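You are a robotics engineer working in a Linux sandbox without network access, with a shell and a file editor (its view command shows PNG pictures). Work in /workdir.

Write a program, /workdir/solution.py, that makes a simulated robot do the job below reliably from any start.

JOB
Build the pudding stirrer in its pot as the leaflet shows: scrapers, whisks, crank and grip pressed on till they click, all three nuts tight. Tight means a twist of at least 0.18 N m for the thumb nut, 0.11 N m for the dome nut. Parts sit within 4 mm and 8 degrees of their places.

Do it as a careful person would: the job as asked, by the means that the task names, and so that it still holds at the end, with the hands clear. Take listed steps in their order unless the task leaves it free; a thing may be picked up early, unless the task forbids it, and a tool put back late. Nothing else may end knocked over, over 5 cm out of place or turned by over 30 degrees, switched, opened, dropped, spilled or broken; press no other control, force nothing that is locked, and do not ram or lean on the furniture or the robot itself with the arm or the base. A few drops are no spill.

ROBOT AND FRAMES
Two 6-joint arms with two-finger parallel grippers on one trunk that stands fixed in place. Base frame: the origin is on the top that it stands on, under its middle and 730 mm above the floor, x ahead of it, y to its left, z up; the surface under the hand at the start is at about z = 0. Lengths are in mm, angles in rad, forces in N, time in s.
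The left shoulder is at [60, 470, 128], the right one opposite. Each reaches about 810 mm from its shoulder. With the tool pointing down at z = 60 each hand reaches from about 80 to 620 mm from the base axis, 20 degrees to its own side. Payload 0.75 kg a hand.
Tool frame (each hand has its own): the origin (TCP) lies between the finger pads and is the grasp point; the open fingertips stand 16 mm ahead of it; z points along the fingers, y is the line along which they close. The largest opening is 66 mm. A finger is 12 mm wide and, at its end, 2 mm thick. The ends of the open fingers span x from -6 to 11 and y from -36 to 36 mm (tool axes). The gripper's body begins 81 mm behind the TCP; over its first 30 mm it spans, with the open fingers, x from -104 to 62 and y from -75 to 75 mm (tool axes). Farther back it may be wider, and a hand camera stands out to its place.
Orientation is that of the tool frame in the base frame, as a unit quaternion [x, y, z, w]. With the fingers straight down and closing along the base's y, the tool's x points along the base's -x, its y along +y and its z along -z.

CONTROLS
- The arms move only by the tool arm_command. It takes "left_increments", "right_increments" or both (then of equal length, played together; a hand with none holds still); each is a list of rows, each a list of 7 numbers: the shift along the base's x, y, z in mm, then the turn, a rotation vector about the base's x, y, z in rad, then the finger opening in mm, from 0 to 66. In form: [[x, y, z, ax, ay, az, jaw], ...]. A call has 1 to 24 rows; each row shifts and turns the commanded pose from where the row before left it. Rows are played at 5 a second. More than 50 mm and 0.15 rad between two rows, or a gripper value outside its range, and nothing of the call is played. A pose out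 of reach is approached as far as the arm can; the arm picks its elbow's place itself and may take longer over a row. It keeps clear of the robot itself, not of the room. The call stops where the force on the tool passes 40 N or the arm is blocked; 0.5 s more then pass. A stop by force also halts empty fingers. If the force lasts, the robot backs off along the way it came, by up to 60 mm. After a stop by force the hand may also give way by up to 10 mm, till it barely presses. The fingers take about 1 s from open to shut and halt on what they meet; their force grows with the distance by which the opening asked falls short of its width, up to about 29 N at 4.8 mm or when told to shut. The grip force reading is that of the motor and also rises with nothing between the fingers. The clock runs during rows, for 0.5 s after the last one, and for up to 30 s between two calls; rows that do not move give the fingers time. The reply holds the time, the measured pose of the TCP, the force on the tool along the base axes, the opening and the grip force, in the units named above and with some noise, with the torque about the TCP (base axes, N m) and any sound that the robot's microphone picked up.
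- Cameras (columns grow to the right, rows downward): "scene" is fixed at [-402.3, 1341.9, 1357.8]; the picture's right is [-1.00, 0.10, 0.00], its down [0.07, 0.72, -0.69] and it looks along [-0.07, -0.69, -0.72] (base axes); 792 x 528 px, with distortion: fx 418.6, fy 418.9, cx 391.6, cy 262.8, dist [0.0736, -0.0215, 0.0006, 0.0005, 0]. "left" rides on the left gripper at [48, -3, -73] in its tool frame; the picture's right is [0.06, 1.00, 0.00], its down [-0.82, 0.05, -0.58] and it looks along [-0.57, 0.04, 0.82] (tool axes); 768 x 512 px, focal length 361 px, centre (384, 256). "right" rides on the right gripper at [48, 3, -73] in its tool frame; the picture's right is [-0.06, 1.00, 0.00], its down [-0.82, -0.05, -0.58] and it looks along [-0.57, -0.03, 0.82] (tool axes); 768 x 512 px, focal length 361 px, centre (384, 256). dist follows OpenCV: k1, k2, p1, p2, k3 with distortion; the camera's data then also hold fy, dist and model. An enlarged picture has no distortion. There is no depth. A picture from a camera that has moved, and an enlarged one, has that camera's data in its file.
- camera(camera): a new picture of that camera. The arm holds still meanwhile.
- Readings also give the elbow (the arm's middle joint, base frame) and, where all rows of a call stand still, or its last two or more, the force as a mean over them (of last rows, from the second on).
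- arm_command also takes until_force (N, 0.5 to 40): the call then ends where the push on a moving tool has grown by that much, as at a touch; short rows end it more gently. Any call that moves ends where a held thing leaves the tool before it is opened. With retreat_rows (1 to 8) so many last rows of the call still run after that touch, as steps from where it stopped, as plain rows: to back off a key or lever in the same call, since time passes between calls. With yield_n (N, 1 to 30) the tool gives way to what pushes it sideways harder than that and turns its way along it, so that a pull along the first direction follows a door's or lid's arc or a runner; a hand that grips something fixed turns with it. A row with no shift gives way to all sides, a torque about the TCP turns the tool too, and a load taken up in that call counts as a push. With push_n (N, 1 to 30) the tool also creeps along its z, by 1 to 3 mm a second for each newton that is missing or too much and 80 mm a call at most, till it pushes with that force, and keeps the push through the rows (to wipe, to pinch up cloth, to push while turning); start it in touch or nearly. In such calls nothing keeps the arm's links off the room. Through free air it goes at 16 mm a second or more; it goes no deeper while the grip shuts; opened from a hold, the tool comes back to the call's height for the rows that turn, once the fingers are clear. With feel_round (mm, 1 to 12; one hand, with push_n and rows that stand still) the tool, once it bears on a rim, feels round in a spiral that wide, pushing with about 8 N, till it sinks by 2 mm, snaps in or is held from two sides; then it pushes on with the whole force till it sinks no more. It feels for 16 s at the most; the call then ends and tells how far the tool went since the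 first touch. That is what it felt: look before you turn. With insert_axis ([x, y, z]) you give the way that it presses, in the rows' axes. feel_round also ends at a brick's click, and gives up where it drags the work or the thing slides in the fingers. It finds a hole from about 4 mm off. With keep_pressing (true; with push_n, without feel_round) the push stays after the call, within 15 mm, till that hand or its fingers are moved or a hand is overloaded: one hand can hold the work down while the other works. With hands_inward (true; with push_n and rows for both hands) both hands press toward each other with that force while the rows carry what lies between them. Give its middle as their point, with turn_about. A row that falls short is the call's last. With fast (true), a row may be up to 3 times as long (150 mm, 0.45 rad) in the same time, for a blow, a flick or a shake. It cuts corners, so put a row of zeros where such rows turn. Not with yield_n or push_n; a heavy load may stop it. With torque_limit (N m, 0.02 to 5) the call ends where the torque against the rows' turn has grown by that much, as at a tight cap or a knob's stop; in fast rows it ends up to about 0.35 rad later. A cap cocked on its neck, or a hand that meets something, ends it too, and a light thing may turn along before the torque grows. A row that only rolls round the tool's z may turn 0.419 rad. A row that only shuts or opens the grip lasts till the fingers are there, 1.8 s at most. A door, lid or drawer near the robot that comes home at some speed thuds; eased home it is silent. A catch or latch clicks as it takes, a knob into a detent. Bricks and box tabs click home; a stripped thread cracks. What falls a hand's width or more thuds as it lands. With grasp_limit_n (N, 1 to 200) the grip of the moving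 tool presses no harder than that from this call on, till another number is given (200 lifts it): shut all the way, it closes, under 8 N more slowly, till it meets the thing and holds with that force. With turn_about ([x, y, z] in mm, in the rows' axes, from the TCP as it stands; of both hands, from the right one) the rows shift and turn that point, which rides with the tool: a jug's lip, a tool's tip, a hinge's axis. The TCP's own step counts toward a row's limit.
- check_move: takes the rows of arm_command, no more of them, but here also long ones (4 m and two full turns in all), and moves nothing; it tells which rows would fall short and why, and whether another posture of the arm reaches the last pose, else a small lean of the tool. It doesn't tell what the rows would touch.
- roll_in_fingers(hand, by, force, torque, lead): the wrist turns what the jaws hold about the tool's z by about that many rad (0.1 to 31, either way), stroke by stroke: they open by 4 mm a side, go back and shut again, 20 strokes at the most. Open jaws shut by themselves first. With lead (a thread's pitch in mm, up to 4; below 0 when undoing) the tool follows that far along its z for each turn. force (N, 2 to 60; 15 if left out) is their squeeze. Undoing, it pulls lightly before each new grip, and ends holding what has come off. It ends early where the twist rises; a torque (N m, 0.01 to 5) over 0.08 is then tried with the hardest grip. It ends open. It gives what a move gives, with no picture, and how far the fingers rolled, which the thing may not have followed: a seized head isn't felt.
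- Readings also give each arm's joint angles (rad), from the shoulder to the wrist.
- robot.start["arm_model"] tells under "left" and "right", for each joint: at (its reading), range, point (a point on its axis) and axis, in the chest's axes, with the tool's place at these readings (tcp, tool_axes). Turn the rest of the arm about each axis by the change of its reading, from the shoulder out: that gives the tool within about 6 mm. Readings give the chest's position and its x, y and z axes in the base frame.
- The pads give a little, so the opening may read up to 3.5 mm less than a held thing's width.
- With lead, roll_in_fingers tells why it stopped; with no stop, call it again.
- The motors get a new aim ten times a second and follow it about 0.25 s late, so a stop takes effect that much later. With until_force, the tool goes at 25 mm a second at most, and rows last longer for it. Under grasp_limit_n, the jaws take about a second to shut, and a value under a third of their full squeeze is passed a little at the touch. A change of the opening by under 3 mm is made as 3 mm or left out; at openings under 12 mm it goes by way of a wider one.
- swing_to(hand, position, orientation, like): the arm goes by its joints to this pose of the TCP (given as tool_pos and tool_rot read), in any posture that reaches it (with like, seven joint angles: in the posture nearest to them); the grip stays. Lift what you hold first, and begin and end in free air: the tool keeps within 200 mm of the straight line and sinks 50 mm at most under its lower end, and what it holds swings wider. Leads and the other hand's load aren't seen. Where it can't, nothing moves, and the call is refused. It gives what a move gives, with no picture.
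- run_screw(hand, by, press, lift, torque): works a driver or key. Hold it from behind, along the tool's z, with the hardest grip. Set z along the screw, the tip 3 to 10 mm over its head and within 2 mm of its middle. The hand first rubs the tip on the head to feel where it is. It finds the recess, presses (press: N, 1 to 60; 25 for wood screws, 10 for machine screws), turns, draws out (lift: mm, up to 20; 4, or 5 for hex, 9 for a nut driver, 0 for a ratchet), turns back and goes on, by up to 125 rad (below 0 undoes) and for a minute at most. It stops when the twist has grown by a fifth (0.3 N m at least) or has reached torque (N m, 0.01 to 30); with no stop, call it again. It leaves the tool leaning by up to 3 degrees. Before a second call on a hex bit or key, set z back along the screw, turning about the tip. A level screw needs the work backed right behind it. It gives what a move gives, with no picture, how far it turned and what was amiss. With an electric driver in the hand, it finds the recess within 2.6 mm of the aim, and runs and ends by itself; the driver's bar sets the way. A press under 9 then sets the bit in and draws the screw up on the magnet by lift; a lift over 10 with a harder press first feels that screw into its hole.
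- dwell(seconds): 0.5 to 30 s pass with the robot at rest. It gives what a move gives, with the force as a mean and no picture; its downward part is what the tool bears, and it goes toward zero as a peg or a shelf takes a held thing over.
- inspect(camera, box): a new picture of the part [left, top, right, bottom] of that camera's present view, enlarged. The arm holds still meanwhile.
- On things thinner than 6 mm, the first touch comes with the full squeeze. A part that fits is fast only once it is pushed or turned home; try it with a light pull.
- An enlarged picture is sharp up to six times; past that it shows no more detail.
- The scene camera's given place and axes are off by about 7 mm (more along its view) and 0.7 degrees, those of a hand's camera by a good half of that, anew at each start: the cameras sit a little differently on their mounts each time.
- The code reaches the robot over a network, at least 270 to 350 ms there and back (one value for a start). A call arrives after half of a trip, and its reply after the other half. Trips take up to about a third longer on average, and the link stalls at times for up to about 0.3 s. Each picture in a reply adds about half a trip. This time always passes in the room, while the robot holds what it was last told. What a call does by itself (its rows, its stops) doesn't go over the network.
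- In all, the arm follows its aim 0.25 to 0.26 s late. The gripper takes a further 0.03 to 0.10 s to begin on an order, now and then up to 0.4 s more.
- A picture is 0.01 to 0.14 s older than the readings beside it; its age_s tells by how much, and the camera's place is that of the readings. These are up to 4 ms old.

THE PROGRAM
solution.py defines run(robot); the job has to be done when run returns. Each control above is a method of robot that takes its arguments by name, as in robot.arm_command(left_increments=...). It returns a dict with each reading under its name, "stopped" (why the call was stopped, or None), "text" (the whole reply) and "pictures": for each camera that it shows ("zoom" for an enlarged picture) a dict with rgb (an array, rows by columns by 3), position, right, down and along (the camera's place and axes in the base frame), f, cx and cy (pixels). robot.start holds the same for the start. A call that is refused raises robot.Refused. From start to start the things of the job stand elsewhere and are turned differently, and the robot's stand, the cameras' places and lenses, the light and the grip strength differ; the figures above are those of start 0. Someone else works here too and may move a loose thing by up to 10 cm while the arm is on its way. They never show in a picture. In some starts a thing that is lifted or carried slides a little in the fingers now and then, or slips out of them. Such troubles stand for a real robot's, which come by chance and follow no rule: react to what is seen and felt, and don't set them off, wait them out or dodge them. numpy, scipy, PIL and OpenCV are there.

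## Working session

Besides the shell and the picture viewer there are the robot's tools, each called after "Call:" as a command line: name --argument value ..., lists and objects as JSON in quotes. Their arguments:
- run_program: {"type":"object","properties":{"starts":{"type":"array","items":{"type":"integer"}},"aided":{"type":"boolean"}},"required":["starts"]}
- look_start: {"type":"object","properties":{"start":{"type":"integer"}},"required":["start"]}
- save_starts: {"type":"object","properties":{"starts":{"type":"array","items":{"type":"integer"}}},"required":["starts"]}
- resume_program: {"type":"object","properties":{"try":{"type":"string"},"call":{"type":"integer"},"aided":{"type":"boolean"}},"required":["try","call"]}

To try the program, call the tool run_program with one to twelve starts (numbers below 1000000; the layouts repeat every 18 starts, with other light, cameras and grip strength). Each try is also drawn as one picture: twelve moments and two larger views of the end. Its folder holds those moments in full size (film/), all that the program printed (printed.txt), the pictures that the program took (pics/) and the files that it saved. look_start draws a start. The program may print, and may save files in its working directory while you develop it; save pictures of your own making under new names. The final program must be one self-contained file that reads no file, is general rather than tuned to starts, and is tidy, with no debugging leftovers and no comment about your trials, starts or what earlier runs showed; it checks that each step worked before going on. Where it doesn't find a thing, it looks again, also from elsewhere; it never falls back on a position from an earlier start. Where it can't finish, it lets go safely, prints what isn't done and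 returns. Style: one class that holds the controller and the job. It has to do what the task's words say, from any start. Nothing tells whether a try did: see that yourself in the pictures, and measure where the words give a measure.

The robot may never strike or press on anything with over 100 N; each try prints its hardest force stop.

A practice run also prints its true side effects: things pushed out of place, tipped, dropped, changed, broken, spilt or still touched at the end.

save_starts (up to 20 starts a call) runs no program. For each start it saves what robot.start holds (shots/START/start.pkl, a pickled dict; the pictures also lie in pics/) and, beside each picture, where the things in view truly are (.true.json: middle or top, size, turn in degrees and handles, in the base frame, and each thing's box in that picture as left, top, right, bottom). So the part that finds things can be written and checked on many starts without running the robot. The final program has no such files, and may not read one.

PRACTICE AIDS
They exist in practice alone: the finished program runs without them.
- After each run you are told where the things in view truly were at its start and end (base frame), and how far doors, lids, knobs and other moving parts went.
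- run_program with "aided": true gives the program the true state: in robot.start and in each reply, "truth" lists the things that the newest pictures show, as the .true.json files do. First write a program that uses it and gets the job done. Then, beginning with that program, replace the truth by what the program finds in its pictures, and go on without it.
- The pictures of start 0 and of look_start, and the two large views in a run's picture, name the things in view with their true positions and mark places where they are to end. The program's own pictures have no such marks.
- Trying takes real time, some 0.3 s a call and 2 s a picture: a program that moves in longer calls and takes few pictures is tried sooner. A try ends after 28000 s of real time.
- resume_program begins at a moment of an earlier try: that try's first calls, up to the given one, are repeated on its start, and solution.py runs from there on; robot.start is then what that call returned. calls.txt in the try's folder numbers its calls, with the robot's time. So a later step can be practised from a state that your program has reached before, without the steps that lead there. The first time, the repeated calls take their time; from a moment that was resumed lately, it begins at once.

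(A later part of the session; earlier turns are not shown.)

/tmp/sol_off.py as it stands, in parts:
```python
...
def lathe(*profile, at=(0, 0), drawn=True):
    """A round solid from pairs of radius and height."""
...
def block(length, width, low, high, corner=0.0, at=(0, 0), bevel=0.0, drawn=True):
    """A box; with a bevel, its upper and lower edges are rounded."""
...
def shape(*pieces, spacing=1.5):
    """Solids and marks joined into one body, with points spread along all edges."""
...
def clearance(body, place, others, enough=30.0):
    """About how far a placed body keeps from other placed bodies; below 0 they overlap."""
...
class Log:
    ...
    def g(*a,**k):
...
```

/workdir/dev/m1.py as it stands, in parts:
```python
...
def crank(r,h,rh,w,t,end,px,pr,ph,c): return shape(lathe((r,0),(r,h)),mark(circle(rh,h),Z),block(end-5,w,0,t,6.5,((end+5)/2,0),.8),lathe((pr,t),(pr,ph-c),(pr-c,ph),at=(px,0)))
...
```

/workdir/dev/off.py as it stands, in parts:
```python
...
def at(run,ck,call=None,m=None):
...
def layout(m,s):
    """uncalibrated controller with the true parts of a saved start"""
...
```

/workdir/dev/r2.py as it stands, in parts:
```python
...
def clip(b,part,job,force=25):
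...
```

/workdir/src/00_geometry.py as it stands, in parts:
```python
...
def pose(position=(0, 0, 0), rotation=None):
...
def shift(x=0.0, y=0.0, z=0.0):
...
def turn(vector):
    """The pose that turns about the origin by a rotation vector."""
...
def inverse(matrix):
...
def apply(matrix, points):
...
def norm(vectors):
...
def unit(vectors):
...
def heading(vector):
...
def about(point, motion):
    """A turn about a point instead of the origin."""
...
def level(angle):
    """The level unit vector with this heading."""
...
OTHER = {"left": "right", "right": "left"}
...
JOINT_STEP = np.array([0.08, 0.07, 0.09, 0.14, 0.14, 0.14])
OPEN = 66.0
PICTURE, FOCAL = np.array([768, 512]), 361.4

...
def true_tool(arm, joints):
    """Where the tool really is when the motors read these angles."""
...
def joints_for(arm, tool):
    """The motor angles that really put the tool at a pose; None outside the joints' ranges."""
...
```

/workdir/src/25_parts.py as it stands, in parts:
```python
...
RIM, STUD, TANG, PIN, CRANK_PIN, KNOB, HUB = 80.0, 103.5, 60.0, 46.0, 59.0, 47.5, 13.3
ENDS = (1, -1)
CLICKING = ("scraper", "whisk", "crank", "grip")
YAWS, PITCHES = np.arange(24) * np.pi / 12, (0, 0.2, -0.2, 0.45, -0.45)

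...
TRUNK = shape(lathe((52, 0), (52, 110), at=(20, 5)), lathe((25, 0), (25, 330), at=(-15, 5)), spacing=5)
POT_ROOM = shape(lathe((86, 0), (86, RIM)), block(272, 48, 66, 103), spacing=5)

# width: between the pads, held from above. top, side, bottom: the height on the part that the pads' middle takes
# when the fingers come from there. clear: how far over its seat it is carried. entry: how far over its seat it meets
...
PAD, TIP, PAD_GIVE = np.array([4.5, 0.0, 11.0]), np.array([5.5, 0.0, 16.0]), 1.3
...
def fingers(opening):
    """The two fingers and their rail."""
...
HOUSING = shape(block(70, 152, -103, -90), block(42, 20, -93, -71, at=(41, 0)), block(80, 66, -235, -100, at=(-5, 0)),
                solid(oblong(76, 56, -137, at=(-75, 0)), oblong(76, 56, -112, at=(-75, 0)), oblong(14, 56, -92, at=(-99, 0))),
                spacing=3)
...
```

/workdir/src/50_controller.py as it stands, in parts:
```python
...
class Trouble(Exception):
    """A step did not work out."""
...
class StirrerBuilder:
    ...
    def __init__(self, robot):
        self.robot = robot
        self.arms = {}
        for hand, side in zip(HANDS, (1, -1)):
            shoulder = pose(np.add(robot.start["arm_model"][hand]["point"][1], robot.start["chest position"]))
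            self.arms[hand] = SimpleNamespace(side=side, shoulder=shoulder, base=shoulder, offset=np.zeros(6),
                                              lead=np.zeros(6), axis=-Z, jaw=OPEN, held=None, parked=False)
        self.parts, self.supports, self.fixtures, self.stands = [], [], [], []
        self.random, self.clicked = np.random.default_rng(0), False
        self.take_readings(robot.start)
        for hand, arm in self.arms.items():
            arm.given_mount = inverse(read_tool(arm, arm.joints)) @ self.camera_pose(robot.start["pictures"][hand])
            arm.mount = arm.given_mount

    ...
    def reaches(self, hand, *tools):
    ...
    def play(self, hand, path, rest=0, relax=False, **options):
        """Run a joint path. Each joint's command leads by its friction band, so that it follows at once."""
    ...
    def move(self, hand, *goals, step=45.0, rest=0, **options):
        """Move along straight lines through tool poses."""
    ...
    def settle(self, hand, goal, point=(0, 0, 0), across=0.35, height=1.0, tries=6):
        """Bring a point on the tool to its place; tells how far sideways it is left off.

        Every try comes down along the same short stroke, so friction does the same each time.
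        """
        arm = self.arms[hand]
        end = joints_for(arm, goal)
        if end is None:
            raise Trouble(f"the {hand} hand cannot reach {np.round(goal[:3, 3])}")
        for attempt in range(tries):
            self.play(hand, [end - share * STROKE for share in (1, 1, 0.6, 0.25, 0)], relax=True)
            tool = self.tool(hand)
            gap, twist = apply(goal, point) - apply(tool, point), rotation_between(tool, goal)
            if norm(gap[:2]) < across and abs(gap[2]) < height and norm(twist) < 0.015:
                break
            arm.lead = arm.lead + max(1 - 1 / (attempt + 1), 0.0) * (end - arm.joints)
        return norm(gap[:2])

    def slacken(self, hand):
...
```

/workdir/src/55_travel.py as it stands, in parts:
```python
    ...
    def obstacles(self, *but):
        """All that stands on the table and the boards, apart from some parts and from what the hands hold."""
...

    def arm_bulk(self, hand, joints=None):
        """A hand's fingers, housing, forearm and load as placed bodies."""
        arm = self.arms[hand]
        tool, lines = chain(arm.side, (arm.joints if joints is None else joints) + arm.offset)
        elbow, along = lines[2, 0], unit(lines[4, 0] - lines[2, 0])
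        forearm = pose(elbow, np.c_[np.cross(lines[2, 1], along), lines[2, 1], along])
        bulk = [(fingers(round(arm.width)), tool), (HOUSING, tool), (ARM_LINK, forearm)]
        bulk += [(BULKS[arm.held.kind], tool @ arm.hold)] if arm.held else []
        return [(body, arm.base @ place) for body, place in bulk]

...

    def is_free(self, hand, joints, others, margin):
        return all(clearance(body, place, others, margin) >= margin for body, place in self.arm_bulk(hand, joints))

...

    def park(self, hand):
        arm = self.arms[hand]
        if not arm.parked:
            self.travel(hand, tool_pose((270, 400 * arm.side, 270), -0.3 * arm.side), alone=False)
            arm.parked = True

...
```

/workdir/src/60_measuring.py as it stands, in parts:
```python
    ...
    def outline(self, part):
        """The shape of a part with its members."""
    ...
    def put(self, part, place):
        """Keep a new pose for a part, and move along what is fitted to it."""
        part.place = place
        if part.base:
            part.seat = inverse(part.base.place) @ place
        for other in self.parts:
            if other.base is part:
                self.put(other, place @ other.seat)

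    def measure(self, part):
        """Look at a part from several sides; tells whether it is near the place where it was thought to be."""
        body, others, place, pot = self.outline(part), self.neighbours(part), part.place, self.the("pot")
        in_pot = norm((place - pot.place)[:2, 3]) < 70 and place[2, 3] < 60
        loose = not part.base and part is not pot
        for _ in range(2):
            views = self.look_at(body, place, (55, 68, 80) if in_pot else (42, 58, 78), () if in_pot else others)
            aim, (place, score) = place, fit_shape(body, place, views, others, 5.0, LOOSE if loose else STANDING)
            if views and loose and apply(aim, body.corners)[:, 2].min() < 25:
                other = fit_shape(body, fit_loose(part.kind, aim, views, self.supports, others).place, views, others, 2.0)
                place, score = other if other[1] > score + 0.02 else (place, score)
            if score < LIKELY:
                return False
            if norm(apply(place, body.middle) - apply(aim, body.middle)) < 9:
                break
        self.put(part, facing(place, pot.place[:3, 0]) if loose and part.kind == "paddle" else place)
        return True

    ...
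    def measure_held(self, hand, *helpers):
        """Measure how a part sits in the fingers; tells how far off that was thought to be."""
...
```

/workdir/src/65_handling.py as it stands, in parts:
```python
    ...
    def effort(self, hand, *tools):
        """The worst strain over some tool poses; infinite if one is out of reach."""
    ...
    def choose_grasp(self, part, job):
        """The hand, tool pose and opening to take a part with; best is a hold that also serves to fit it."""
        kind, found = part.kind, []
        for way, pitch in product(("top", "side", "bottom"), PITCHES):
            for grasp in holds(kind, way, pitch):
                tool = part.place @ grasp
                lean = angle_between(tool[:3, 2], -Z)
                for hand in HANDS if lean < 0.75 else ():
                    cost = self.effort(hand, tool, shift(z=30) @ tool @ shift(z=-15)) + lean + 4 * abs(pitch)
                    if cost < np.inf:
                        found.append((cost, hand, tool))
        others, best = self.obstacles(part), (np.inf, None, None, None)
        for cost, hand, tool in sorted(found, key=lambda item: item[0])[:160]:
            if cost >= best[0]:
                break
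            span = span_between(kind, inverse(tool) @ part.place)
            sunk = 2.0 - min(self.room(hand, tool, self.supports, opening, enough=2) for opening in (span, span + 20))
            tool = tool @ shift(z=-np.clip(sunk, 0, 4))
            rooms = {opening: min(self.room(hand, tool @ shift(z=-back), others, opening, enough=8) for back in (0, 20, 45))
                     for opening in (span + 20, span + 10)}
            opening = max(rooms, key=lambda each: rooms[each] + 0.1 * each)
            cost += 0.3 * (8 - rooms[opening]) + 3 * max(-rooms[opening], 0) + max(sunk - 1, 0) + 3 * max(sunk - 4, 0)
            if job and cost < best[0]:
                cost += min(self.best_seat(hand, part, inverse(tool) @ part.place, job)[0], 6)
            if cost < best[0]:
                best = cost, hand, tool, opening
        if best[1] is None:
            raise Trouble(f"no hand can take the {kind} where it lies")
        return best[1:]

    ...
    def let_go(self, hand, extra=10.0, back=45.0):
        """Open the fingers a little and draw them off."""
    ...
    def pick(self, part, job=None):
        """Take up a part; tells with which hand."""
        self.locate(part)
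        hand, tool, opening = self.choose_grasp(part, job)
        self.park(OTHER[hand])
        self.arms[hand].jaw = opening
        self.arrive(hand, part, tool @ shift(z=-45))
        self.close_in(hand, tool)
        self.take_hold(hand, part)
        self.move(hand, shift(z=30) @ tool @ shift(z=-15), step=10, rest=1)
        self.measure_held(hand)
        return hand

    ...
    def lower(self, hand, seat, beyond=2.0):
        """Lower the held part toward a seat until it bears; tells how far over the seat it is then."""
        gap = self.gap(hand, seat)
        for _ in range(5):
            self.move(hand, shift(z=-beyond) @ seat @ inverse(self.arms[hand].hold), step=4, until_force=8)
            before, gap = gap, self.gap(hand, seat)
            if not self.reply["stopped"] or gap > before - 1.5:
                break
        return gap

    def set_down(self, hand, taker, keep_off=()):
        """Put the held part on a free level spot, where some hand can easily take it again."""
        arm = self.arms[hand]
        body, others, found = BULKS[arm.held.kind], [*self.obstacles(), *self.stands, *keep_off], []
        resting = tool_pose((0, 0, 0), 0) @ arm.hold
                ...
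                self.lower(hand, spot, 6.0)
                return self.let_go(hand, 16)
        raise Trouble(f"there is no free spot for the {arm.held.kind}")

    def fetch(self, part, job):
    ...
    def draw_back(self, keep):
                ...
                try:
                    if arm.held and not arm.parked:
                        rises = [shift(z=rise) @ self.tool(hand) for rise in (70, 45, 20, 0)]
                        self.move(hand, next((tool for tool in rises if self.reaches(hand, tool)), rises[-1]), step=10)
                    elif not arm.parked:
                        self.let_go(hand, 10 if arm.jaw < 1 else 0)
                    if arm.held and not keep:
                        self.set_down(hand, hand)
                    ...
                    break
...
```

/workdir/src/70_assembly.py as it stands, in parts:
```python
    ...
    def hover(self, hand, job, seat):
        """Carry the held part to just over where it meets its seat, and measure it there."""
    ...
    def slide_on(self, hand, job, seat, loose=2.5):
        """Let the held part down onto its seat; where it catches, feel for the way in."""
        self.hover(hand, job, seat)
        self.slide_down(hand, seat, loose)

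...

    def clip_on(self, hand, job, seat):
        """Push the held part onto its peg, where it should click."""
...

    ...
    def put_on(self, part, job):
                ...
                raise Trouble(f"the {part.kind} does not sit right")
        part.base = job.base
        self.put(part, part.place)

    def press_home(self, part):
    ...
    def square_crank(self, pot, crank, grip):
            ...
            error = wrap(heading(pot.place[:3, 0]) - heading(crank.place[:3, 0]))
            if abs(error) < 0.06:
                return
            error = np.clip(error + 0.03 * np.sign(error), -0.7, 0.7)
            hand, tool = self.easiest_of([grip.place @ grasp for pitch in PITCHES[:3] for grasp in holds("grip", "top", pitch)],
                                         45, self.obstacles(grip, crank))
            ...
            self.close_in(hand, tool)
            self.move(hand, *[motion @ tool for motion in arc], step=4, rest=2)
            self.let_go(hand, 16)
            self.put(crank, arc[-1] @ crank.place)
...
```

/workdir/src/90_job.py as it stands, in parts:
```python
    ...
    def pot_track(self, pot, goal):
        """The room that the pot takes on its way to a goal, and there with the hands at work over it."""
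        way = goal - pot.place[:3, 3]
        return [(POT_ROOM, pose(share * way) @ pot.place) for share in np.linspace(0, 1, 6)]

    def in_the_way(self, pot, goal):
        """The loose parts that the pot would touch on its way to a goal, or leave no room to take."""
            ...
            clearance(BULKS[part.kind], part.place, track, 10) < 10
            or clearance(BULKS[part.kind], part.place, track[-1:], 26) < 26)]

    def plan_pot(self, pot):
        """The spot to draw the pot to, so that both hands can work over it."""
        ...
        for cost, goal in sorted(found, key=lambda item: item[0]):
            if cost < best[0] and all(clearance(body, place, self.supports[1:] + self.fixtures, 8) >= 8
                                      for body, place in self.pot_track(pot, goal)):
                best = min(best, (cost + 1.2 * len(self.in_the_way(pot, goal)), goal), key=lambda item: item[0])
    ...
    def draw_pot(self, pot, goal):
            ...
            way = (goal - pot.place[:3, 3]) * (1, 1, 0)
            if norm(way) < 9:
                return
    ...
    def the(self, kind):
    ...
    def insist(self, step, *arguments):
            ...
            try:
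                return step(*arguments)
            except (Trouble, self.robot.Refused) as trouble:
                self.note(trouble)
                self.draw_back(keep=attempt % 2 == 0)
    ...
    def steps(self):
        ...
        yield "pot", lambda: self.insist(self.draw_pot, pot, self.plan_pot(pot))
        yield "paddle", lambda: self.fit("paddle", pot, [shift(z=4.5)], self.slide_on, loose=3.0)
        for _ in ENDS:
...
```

```bash
cd /workdir && python3 - <<'E'
p='src/55_travel.py'; s=open(p).read()
s=s.replace('''    def arm_bulk(self, hand, joints=None):''','''    def arm_bulk(self, hand, joints=None, opening=None):''').replace("bulk = [(fingers(round(arm.width)), tool), (HOUSING","bulk = [(fingers(round(opening or arm.width)), tool), (HOUSING")
a=s.index('    def is_free('); b=s.index('    def park(')
s=s[:a]+'''    def arm_room(self, hand, joints, others, enough, opening=None):
        """How far an arm and its load keep from other bodies."""
        for body, place in self.arm_bulk(hand, joints, opening):
            enough = clearance(body, place, others, enough)
        return enough

    def is_free(self, hand, joints, others, margin):
        return self.arm_room(hand, joints, others, margin) >= margin

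    def way_out(self, hand, joints, others, opening=None):
        """A short straight way from a cramped posture into free air: its joint angles, the room at its end,
        and whether it is safe."""
        arm = self.arms[hand]
        tool, room = true_tool(arm, joints), self.arm_room(hand, joints, others, FREE_AIR, opening)
        slanted = [unit(level(yaw) + rise * Z) for rise in (1.5, 0.3) for yaw in YAWS[::3]]
        best = (-np.inf, [joints], room)
        for direction in (Z, -tool[:3, 2], None, *slanted):
            path, rooms = [joints], [room]
            while rooms[-1] < FREE_AIR and len(path) < 20:
                step = (joints - 0.018 * len(path) * SHOULDER if direction is None
                        else joints_for(arm, pose(8 * len(path) * direction) @ tool))
                if step is None or np.abs(step - path[-1]).max() > 0.15:
                    break
                path.append(step)
                rooms.append(self.arm_room(hand, step, others, FREE_AIR, opening))
            merit = min(min(rooms) - min(room, 12) + 1.5, 0) - 0.5 * (FREE_AIR - rooms[-1])
            best = max(best, (merit, path, rooms), key=lambda way: way[0])
            if merit == 0:
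                break
        _, path, rooms = best
        return SimpleNamespace(path=path, room=rooms[-1], safe=min(rooms) > min(room, 7) - 1.5 and rooms[-1] > 8)

    def travel(self, hand, goal, rest=0, alone=True):
        """Swing to a pose, by straight ways where it is cramped, with the shoulder lifted as far as obstacles ask."""
        arm = self.arms[hand]
        if joints_for(arm, goal) is None:
            raise Trouble(f"the {hand} hand cannot reach {np.round(goal[:3, 3])}")
        others = self.supports + self.obstacles() + self.arm_bulk(OTHER[hand])
        opening, unaided = max(arm.width, arm.jaw), not alone or self.arms[OTHER[hand]].parked
        leaving = self.way_out(hand, arm.joints, others, opening)
        coming = self.way_out(hand, joints_for(arm, goal), others, None if arm.held else arm.jaw)
        start, end = leaving.path[-1], coming.path[-1]
        for margin, lift in product((20.0, 13.0, 7.0) if unaided else (20.0,), (0.0, 0.12, 0.25, 0.4, 0.6)):
            stops = [start, start - lift * SHOULDER, end - lift * SHOULDER, end] if lift else [start, end]
            path = np.vstack([np.linspace(a, b, int(np.abs((b - a) / JOINT_STEP).max() * 20 / margin) + 2)[1:]
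                              for a, b in zip(stops, stops[1:])])
            needs = np.min([way.room - 2 + 5 * np.abs((path - way.path[-1]) / JOINT_STEP).max(1)
                            for way in (leaving, coming)], axis=0).clip(max=margin)
            if coming.safe and all(self.arm_room(hand, joints, others, need, None if arm.held else arm.jaw) >= need
                                   for joints, need in zip(path, needs)):
                return self.play(hand, [*leaving.path[:0:-2][::-1], *path, *coming.path[:-1:2][::-1]], rest)
        if unaided:
            raise Trouble(f"the {hand} hand finds no free way to {np.round(goal[:3, 3])}")
        self.park(OTHER[hand])
        return self.travel(hand, goal, rest)

'''+s[b:]
s=s.replace("unaided","last_resort")
open(p,'w').write(s)

p='src/00_geometry.py'; s=open(p).read()
s=s.replace("OPEN = 66.0\n","SHOULDER = np.eye(6)[1]\nOPEN, FREE_AIR = 66.0, 22.0\n")
open(p,'w').write(s)

p='src/65_handling.py'; s=open(p).read()
s=s.replace('''            if job and cost < best[0]:
''','''            if cost < best[0]:
                before = joints_for(self.arms[hand], tool @ shift(z=-45))
                cost += 0 if before is not None and self.way_out(hand, before, others, opening).safe else 30
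            if job and cost < best[0]:
''')
s=s.replace('''                    if cost < np.inf:
                        found.append((cost, hand, tool))''','''                    if cost < np.inf:
                        found.append((cost + self.random.uniform(0, self.mishaps), hand, tool))''')
s=s.replace('''        self.move(hand, shift(z=30) @ tool @ shift(z=-15), step=10, rest=1)
''','''        self.play(hand, self.way_out(hand, self.arms[hand].joints, self.supports + self.obstacles()).path, rest=2)
''')
s=s.replace("cost = self.effort(hand, tool, shift(z=30) @ tool @ shift(z=-15)) + lean","cost = self.effort(hand, tool, shift(z=25) @ tool, tool @ shift(z=-45)) + lean")
s=s.replace('''            if not self.reply["stopped"] or gap > before - 1.5:''','''            if gap > before - 1.5 or (gap < 3 - beyond and not self.reply["stopped"]):''')
s=s.replace('''                    if arm.held and not arm.parked:
                        rises = [shift(z=rise) @ self.tool(hand) for rise in (70, 45, 20, 0)]
                        self.move(hand, next((tool for tool in rises if self.reaches(hand, tool)), rises[-1]), step=10)
                    elif not arm.parked:
                        self.let_go(hand, 10 if arm.jaw < 1 else 0)
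''','''                    if arm.jaw < 1 and not arm.held:
                        self.let_go(hand)
''')
open(p,'w').write(s)

p='src/60_measuring.py'; s=open(p).read()
s=s.replace('''        """Keep a new pose for a part, and move along what is fitted to it."""
        part.place = place
        if part.base:
            part.seat = inverse(part.base.place) @ place
''','''        """Keep a new pose for a part, and move along what is fitted to it. On a peg, only a seat's height can change."""
        part.place = place
        if part.base:
            seat = inverse(part.base.place) @ place
            part.seat = shift(z=(seat - part.seat)[2, 3]) @ part.seat if part.kind in PEGGED else seat
''')
s=s.replace('''        body, others, place, pot = self.outline(part)''','''        self.put(part, part.place)
        body, others, place, pot = self.outline(part)''')
open(p,'w').write(s)

p='src/25_parts.py'; s=open(p).read()
s=s.replace('''CLICKING = ("scraper", "whisk", "crank", "grip")
''','''CLICKING, PEGGED = ("scraper", "whisk", "crank", "grip"), ("scraper", "whisk", "thumb nut", "dome nut", "grip")
''')
s=s.replace('''POT_ROOM = shape(lathe((86, 0), (86, RIM)), block(272, 48, 66, 103), spacing=5)
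''','''POT_ROOM = shape(lathe((86, 0), (86, RIM)), block(272, 48, 66, 103), spacing=5)
POT_SHADOW = shape(lathe((86, 0), (86, RIM)), block(272, 48, 0, 103), spacing=5)
''')
open(p,'w').write(s)

p='src/70_assembly.py'; s=open(p).read()
s=s.replace('''        part.base = job.base
        self.put(part, part.place)
''','''        part.base, part.seat = job.base, seat
        self.put(part, part.place)
''')
s=s.replace('''    def clip_on(''','''    def stand_in_pot(self, hand, job, seat):
        """Let the held paddle down into the pot, and centre it once more just over the bottom."""
        hold = self.arms[hand].hold
        self.hover(hand, job, seat)
        self.lower(hand, shift(z=18) @ seat, 0.0)
        self.measure_held(hand)
        hold = self.arms[hand].hold
        self.settle(hand, shift(z=4) @ seat @ inverse(hold), hold[:3, 3], across=0.6)
        self.lower(hand, seat)

    def clip_on(''').replace('''        hold = self.arms[hand].hold
        self.hover(hand, job, seat)
''','''        self.hover(hand, job, seat)
''')
s=s.replace('''            if abs(error) < 0.06:
                return
            error = np.clip(error + 0.03 * np.sign(error), -0.7, 0.7)
''','''            if abs(error) < 0.05:
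                return
            error = np.clip(error + 0.01 * np.sign(error), -0.7, 0.7)
''').replace('''            self.move(hand, *[motion @ tool for motion in arc], step=4, rest=2)
''','''            tool = self.tool(hand)
            self.move(hand, *[motion @ tool for motion in arc], step=4, rest=2)
            for _ in range(3):
                if norm((arc[-1] @ tool - self.tool(hand))[:2, 3]) > 1:
                    self.move(hand, arc[-1] @ tool, step=2, rest=2)
            self.put(crank, about(crank.place[:3, 3], turn(self.swept(crank, tool, hand) * Z)) @ crank.place)
''').replace('''            self.let_go(hand, 16)
            self.put(crank, arc[-1] @ crank.place)
''','''            self.let_go(hand, 16)
''').replace('''            self.put(crank, about(crank.place[:3, 3], turn(self.swept(crank, tool, hand) * Z)) @ crank.place)
''','''            before, after = (heading(apply(each, PAD) - crank.place[:3, 3]) for each in (tool, self.tool(hand)))
            self.put(crank, crank.place @ turn((after - before) * Z))
''')
open(p,'w').write(s)

p='src/90_job.py'; s=open(p).read()
s=s.replace('''        """The room that the pot takes on its way to a goal, and there with the hands at work over it."""
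        way = goal - pot.place[:3, 3]
        return [(POT_ROOM, pose(share * way) @ pot.place) for share in np.linspace(0, 1, 6)]
''','''        """The room that the pot takes on its way to a goal; there, its handles also bar what is under them."""
        way = goal - pot.place[:3, 3]
        return [(POT_ROOM if share < 1 else POT_SHADOW, pose(share * way) @ pot.place) for share in np.linspace(0, 1, 6)]
''').replace("track[-1:], 26) < 26)]","track[-1:], 32) < 32)]")
s=s.replace("for body, place in self.pot_track(pot, goal)):","for body, place in [(POT_ROOM, place) for _, place in self.pot_track(pot, goal)]):")
s=s.replace('''            if cost < best[0] and all(clearance(body, place, self.supports[1:] + self.fixtures, 8) >= 8
                                      for body, place in [(POT_ROOM, place) for _, place in self.pot_track(pot, goal)]):''','''            if cost < best[0] and all(clearance(POT_ROOM, place, self.supports[1:] + self.fixtures, 8) >= 8
                                      for _, place in self.pot_track(pot, goal)):''')
s=s.replace("if norm(way) < 9:","if norm(way) < 14:")
s=s.replace('[shift(z=4.5)], self.slide_on, loose=3.0)','[shift(z=4.5)], self.stand_in_pot, loose=3.0)')
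s=s.replace('''            try:
                return step(*arguments)
''','''            self.mishaps = attempt
            try:
                return step(*arguments)
''')
open(p,'w').write(s)
p='src/50_controller.py'; s=open(p).read()
s=s.replace("self.random, self.clicked = np.random.default_rng(0), False","self.random, self.clicked, self.mishaps = np.random.default_rng(0), False, 0")
open(p,'w').write(s)
E
cat > /tmp/i.py <<'E'
import sys,time; sys.path.insert(0,'/workdir/dev')
from off import *
run='runs/038_start2'; b,m,L=at(run,'s4',489); b.mishaps=0
b.play=lambda h,path,rest=0: print('play',len(path),[m.true_tool(b.arms[h],q)[:3,3].round().tolist() for q in path[-6:]])
w=min((p for p in b.parts if p.kind=='whisk'),key=lambda p:p.place[0,3]); t=time.time()
h,T,o=b.choose_grasp(w,None); print(h,T[:3,3],T[:3,2],o,time.time()-t); b.arms[h].jaw=o; t=time.time()
b.travel(h,T@m.shift(z=-45)); print(time.time()-t)
for s in range(18):
    b=layout(m,s); pot=b.the('pot'); g=b.plan_pot(pot); print(s,g[:2],[p.kind for p in b.in_the_way(pot,g)],end='; ')
E
python3 /tmp/i.py
```

```text
left [166.02 107.88  25.32] [ 0.37 -0.26 -0.89] 40.84028129045593 1.0479061603546143
play 14 [[149.0, 120.0, 156.0], [149.0, 119.0, 135.0], [149.0, 119.0, 114.0], [149.0, 119.0, 98.0], [149.0, 119.0, 82.0], [149.0, 119.0, 66.0]]
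0.11326932907104492
0 [175.  50.] []; 1 [175.  50.] []; 2 [175. -30.] ['scraper', 'whisk']; 3 [190. -30.] []; 4 [175. -40.] []; 5 [175. -30.] ['scraper']; 6 [175. -30.] ['scraper']; 7 [310.  60.] []; 8 [175. -30.] ['thumb nut']; 9 [220. -10.] []; 10 [205. -20.] []; 11 [175. -30.] ['thumb nut']; 12 [235. -10.] []; 13 [310.  60.] []; 14 [310.  60.] []; 15 [175.  50.] []; 16 [175.  50.] []; 17 [310.  60.] []; 
```

```bash
cd /workdir && ls && wc -l src/*
```

```text
build.py
dev
pics
runs
shots
showtrue.py
solution.py
src
start0
   177 src/00_geometry.py
   113 src/10_calibration.py
   110 src/20_shapes.py
   170 src/25_parts.py
    98 src/30_fitting.py
   207 src/35_finding.py
   249 src/50_controller.py
   132 src/55_travel.py
    85 src/60_measuring.py
    97 src/62_finding.py
   218 src/65_handling.py
   253 src/70_assembly.py
   138 src/90_job.py
  2047 total
```

```bash
cd /workdir && cat src/90_job.py
```

```text
    # ------------------------------------------------------------ the pot

    def pot_track(self, pot, goal):
        """The room that the pot takes on its way to a goal; there, its handles also bar what is under them."""
        way = goal - pot.place[:3, 3]
        return [(POT_ROOM if share < 1 else POT_SHADOW, pose(share * way) @ pot.place) for share in np.linspace(0, 1, 6)]

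    def in_the_way(self, pot, goal):
        """The loose parts that the pot would touch on its way to a goal, or leave no room to take."""
        track = self.pot_track(pot, goal)
        return [part for part in self.parts if part is not pot and part.kind not in ("paddle", "bridge") and (
            clearance(BULKS[part.kind], part.place, track, 10) < 10
            or clearance(BULKS[part.kind], part.place, track[-1:], 32) < 32)]

    def plan_pot(self, pot):
        """The spot to draw the pot to, so that both hands can work over it."""
        found = []
        for x, y in product(range(175, 311, 15), range(-70, 71, 10)):
            cost = -x / 80
            for hand, arm in self.arms.items():
                yaw = heading((x, y) - arm.base[:2, 3])
                cost += min(self.effort(hand, tool_pose((x, y, 195), yaw)), 4)
                cost += min(self.effort(hand, tool_pose((x, y - TANG * arm.side, 135), yaw)), 4) * (hand == "right") / 2
            found.append((cost, np.array([x, y, pot.place[2, 3]])))
        best = (np.inf, None)
        for cost, goal in sorted(found, key=lambda item: item[0]):
            if cost < best[0] and all(clearance(POT_ROOM, place, self.supports[1:] + self.fixtures, 8) >= 8
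                                      for _, place in self.pot_track(pot, goal)):
                best = min(best, (cost + 1.2 * len(self.in_the_way(pot, goal)), goal), key=lambda item: item[0])
        if best[1] is None:
            raise Trouble("there is no spot for the pot within reach of both hands")
        return best[1]

    def clear_track(self, pot, goal):
        for part in self.in_the_way(pot, goal):
            hand = next((hand for hand in HANDS if self.arms[hand].held is part), None) or self.pick(part)
            self.set_down(hand, hand, self.pot_track(pot, goal))

    def draw_pot(self, pot, goal):
        """Pinch the pot's wall and slide it over the table to a goal."""
        for _ in range(4):
            self.locate(pot)
            way = (goal - pot.place[:3, 3]) * (1, 1, 0)
            if norm(way) < 14:
                return
            self.clear_track(pot, goal)
            along = heading(way) if norm(way) > 40 else np.pi
            wall = pot.place[:3, 3] + 83 * level(along) + 67 * Z
            tools = [tool_pose(wall, along + end * np.pi / 2, lean) @ pose(-PAD) for end in ENDS for lean in PITCHES]
            best = self.easiest([(self.effort(hand, tool, tool @ shift(z=-45), pose(way) @ tool), hand, tool)
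                                 for hand, tool in product(HANDS, tools)], 30, self.obstacles(pot))
            if best is None:
                raise Trouble("no hand can draw the pot")
            _, hand, tool = best
            self.park(OTHER[hand])
            self.arms[hand].jaw = 30
            self.arrive(hand, pot, tool @ shift(z=-45))
            self.close_in(hand, tool)
            start = self.tool(hand)
            for _ in range(2):
                self.move(hand, pose(way) @ tool, step=6)
            self.put(pot, shift(*(self.tool(hand) - start)[:2, 3]) @ pot.place)
            self.let_go(hand, 26)
        raise Trouble("the pot does not follow the hand")

    # ------------------------------------------------------------ the job

    def the(self, kind):
        return next(part for part in self.parts if part.kind == kind)

    def insist(self, step, *arguments):
        """Do a step; after trouble, draw back and do it again."""
        for attempt in range(ATTEMPTS):
            self.mishaps = attempt
            try:
                return step(*arguments)
            except (Trouble, self.robot.Refused) as trouble:
                self.note(trouble)
                self.draw_back(keep=attempt % 2 == 0)
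        raise Trouble("it went wrong too often")

    def fit(self, kind, base, seats, method, guide=None, loose=2.0):
        """Put a loose part of some kind on a free one of the seats on a base; the guide shows where that is."""
        middle = BODIES[kind].middle
        taken = [apply(part.seat, middle) for part in self.parts if part.kind == kind and part.base]
        seats = [seat for seat in seats if all(norm(apply(seat, middle) - spot) > 25 for spot in taken)]
        part = max((part for part in self.parts if part.kind == kind and not part.base), key=lambda each: each.place[2, 3])
        self.insist(self.put_on, part, SimpleNamespace(base=base, seats=seats, method=method, guide=guide or base, loose=loose))
        if kind in CLICKING and not self.clicked:
            self.insist(self.press_home, part)
        return part

    def steps(self):
        """The steps of the job in the leaflet's order, each with its name."""
        pot, paddle, bridge, crank, grip = map(self.the, ("pot", "paddle", "bridge", "crank", "grip"))
        tangs = turned("scraper", [shift(TANG * end, 0, 5) for end in ENDS])
        pins = turned("whisk", [shift(0, PIN * end, 5) for end in ENDS])
        studs = turned("thumb nut", [shift(STUD * end, 0, RIM + 12) for end in ENDS])
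        halves = [turn(angle * Z) @ shift(0, 1, 74.5) for angle in (0, np.pi)]
        yield "pot", lambda: self.insist(self.draw_pot, pot, self.plan_pot(pot))
        yield "paddle", lambda: self.fit("paddle", pot, [shift(z=4.5)], self.stand_in_pot, loose=3.0)
        for _ in ENDS:
            yield "scraper", lambda: self.fit("scraper", paddle, tangs, self.clip_on, loose=14.0)
        for _ in ENDS:
            yield "whisk", lambda: self.fit("whisk", paddle, pins, self.clip_on, loose=11.0)
        yield "bridge", lambda: self.fit("bridge", pot, turned("bridge", [shift(z=RIM)]), self.slide_on)
        yield "bush", lambda: (self.insist(self.locate, paddle),
                               self.fit("bush", bridge, turned("bush", [shift(z=1)]), self.centre_shaft))
        for _ in ENDS:
            yield "thumb nut", lambda: self.insist(self.tighten_thumb_nut,
                                                   self.fit("thumb nut", pot, studs, self.thread_on, loose=10.0))
        yield "lid", lambda: (self.insist(self.locate, pot), self.insist(self.locate, paddle),
                              self.fit("lid", pot, halves, self.slide_on))
        yield "lid", lambda: self.fit("lid", pot, halves, self.slide_on)
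        yield "crank", lambda: self.fit("crank", paddle, [shift(z=97.2)], lambda *at: self.slide_on(*at, 4.5), pot, 5.0)
        yield "dome nut", lambda: self.insist(self.tighten_dome_nut, self.fit(
            "dome nut", crank, turned("dome nut", [shift(z=HUB)]), self.thread_on, loose=12.0))
        yield "grip", lambda: self.fit("grip", crank, turned("grip", [shift(CRANK_PIN, 0, 7.8)]), self.clip_on, loose=16.0)
        yield "crank's turn", lambda: self.insist(self.square_crank, pot, crank, grip)

    def build(self):
        """Do the whole job. Where a step cannot be finished, let go and tell what is left."""
        left = [("everything", None)]
        try:
            self.survey(self.calibrate())
            left = list(self.steps())
            while left:
                left[0][1]()
                self.note(f"{left.pop(0)[0]}: done")
        except (Trouble, self.robot.Refused) as trouble:
            self.note(trouble)
        self.draw_back(keep=False)
        self.note("not done: " + ", ".join(name for name, _ in left) if left else "the stirrer is built")


def run(robot):
    StirrerBuilder(robot).build()
```

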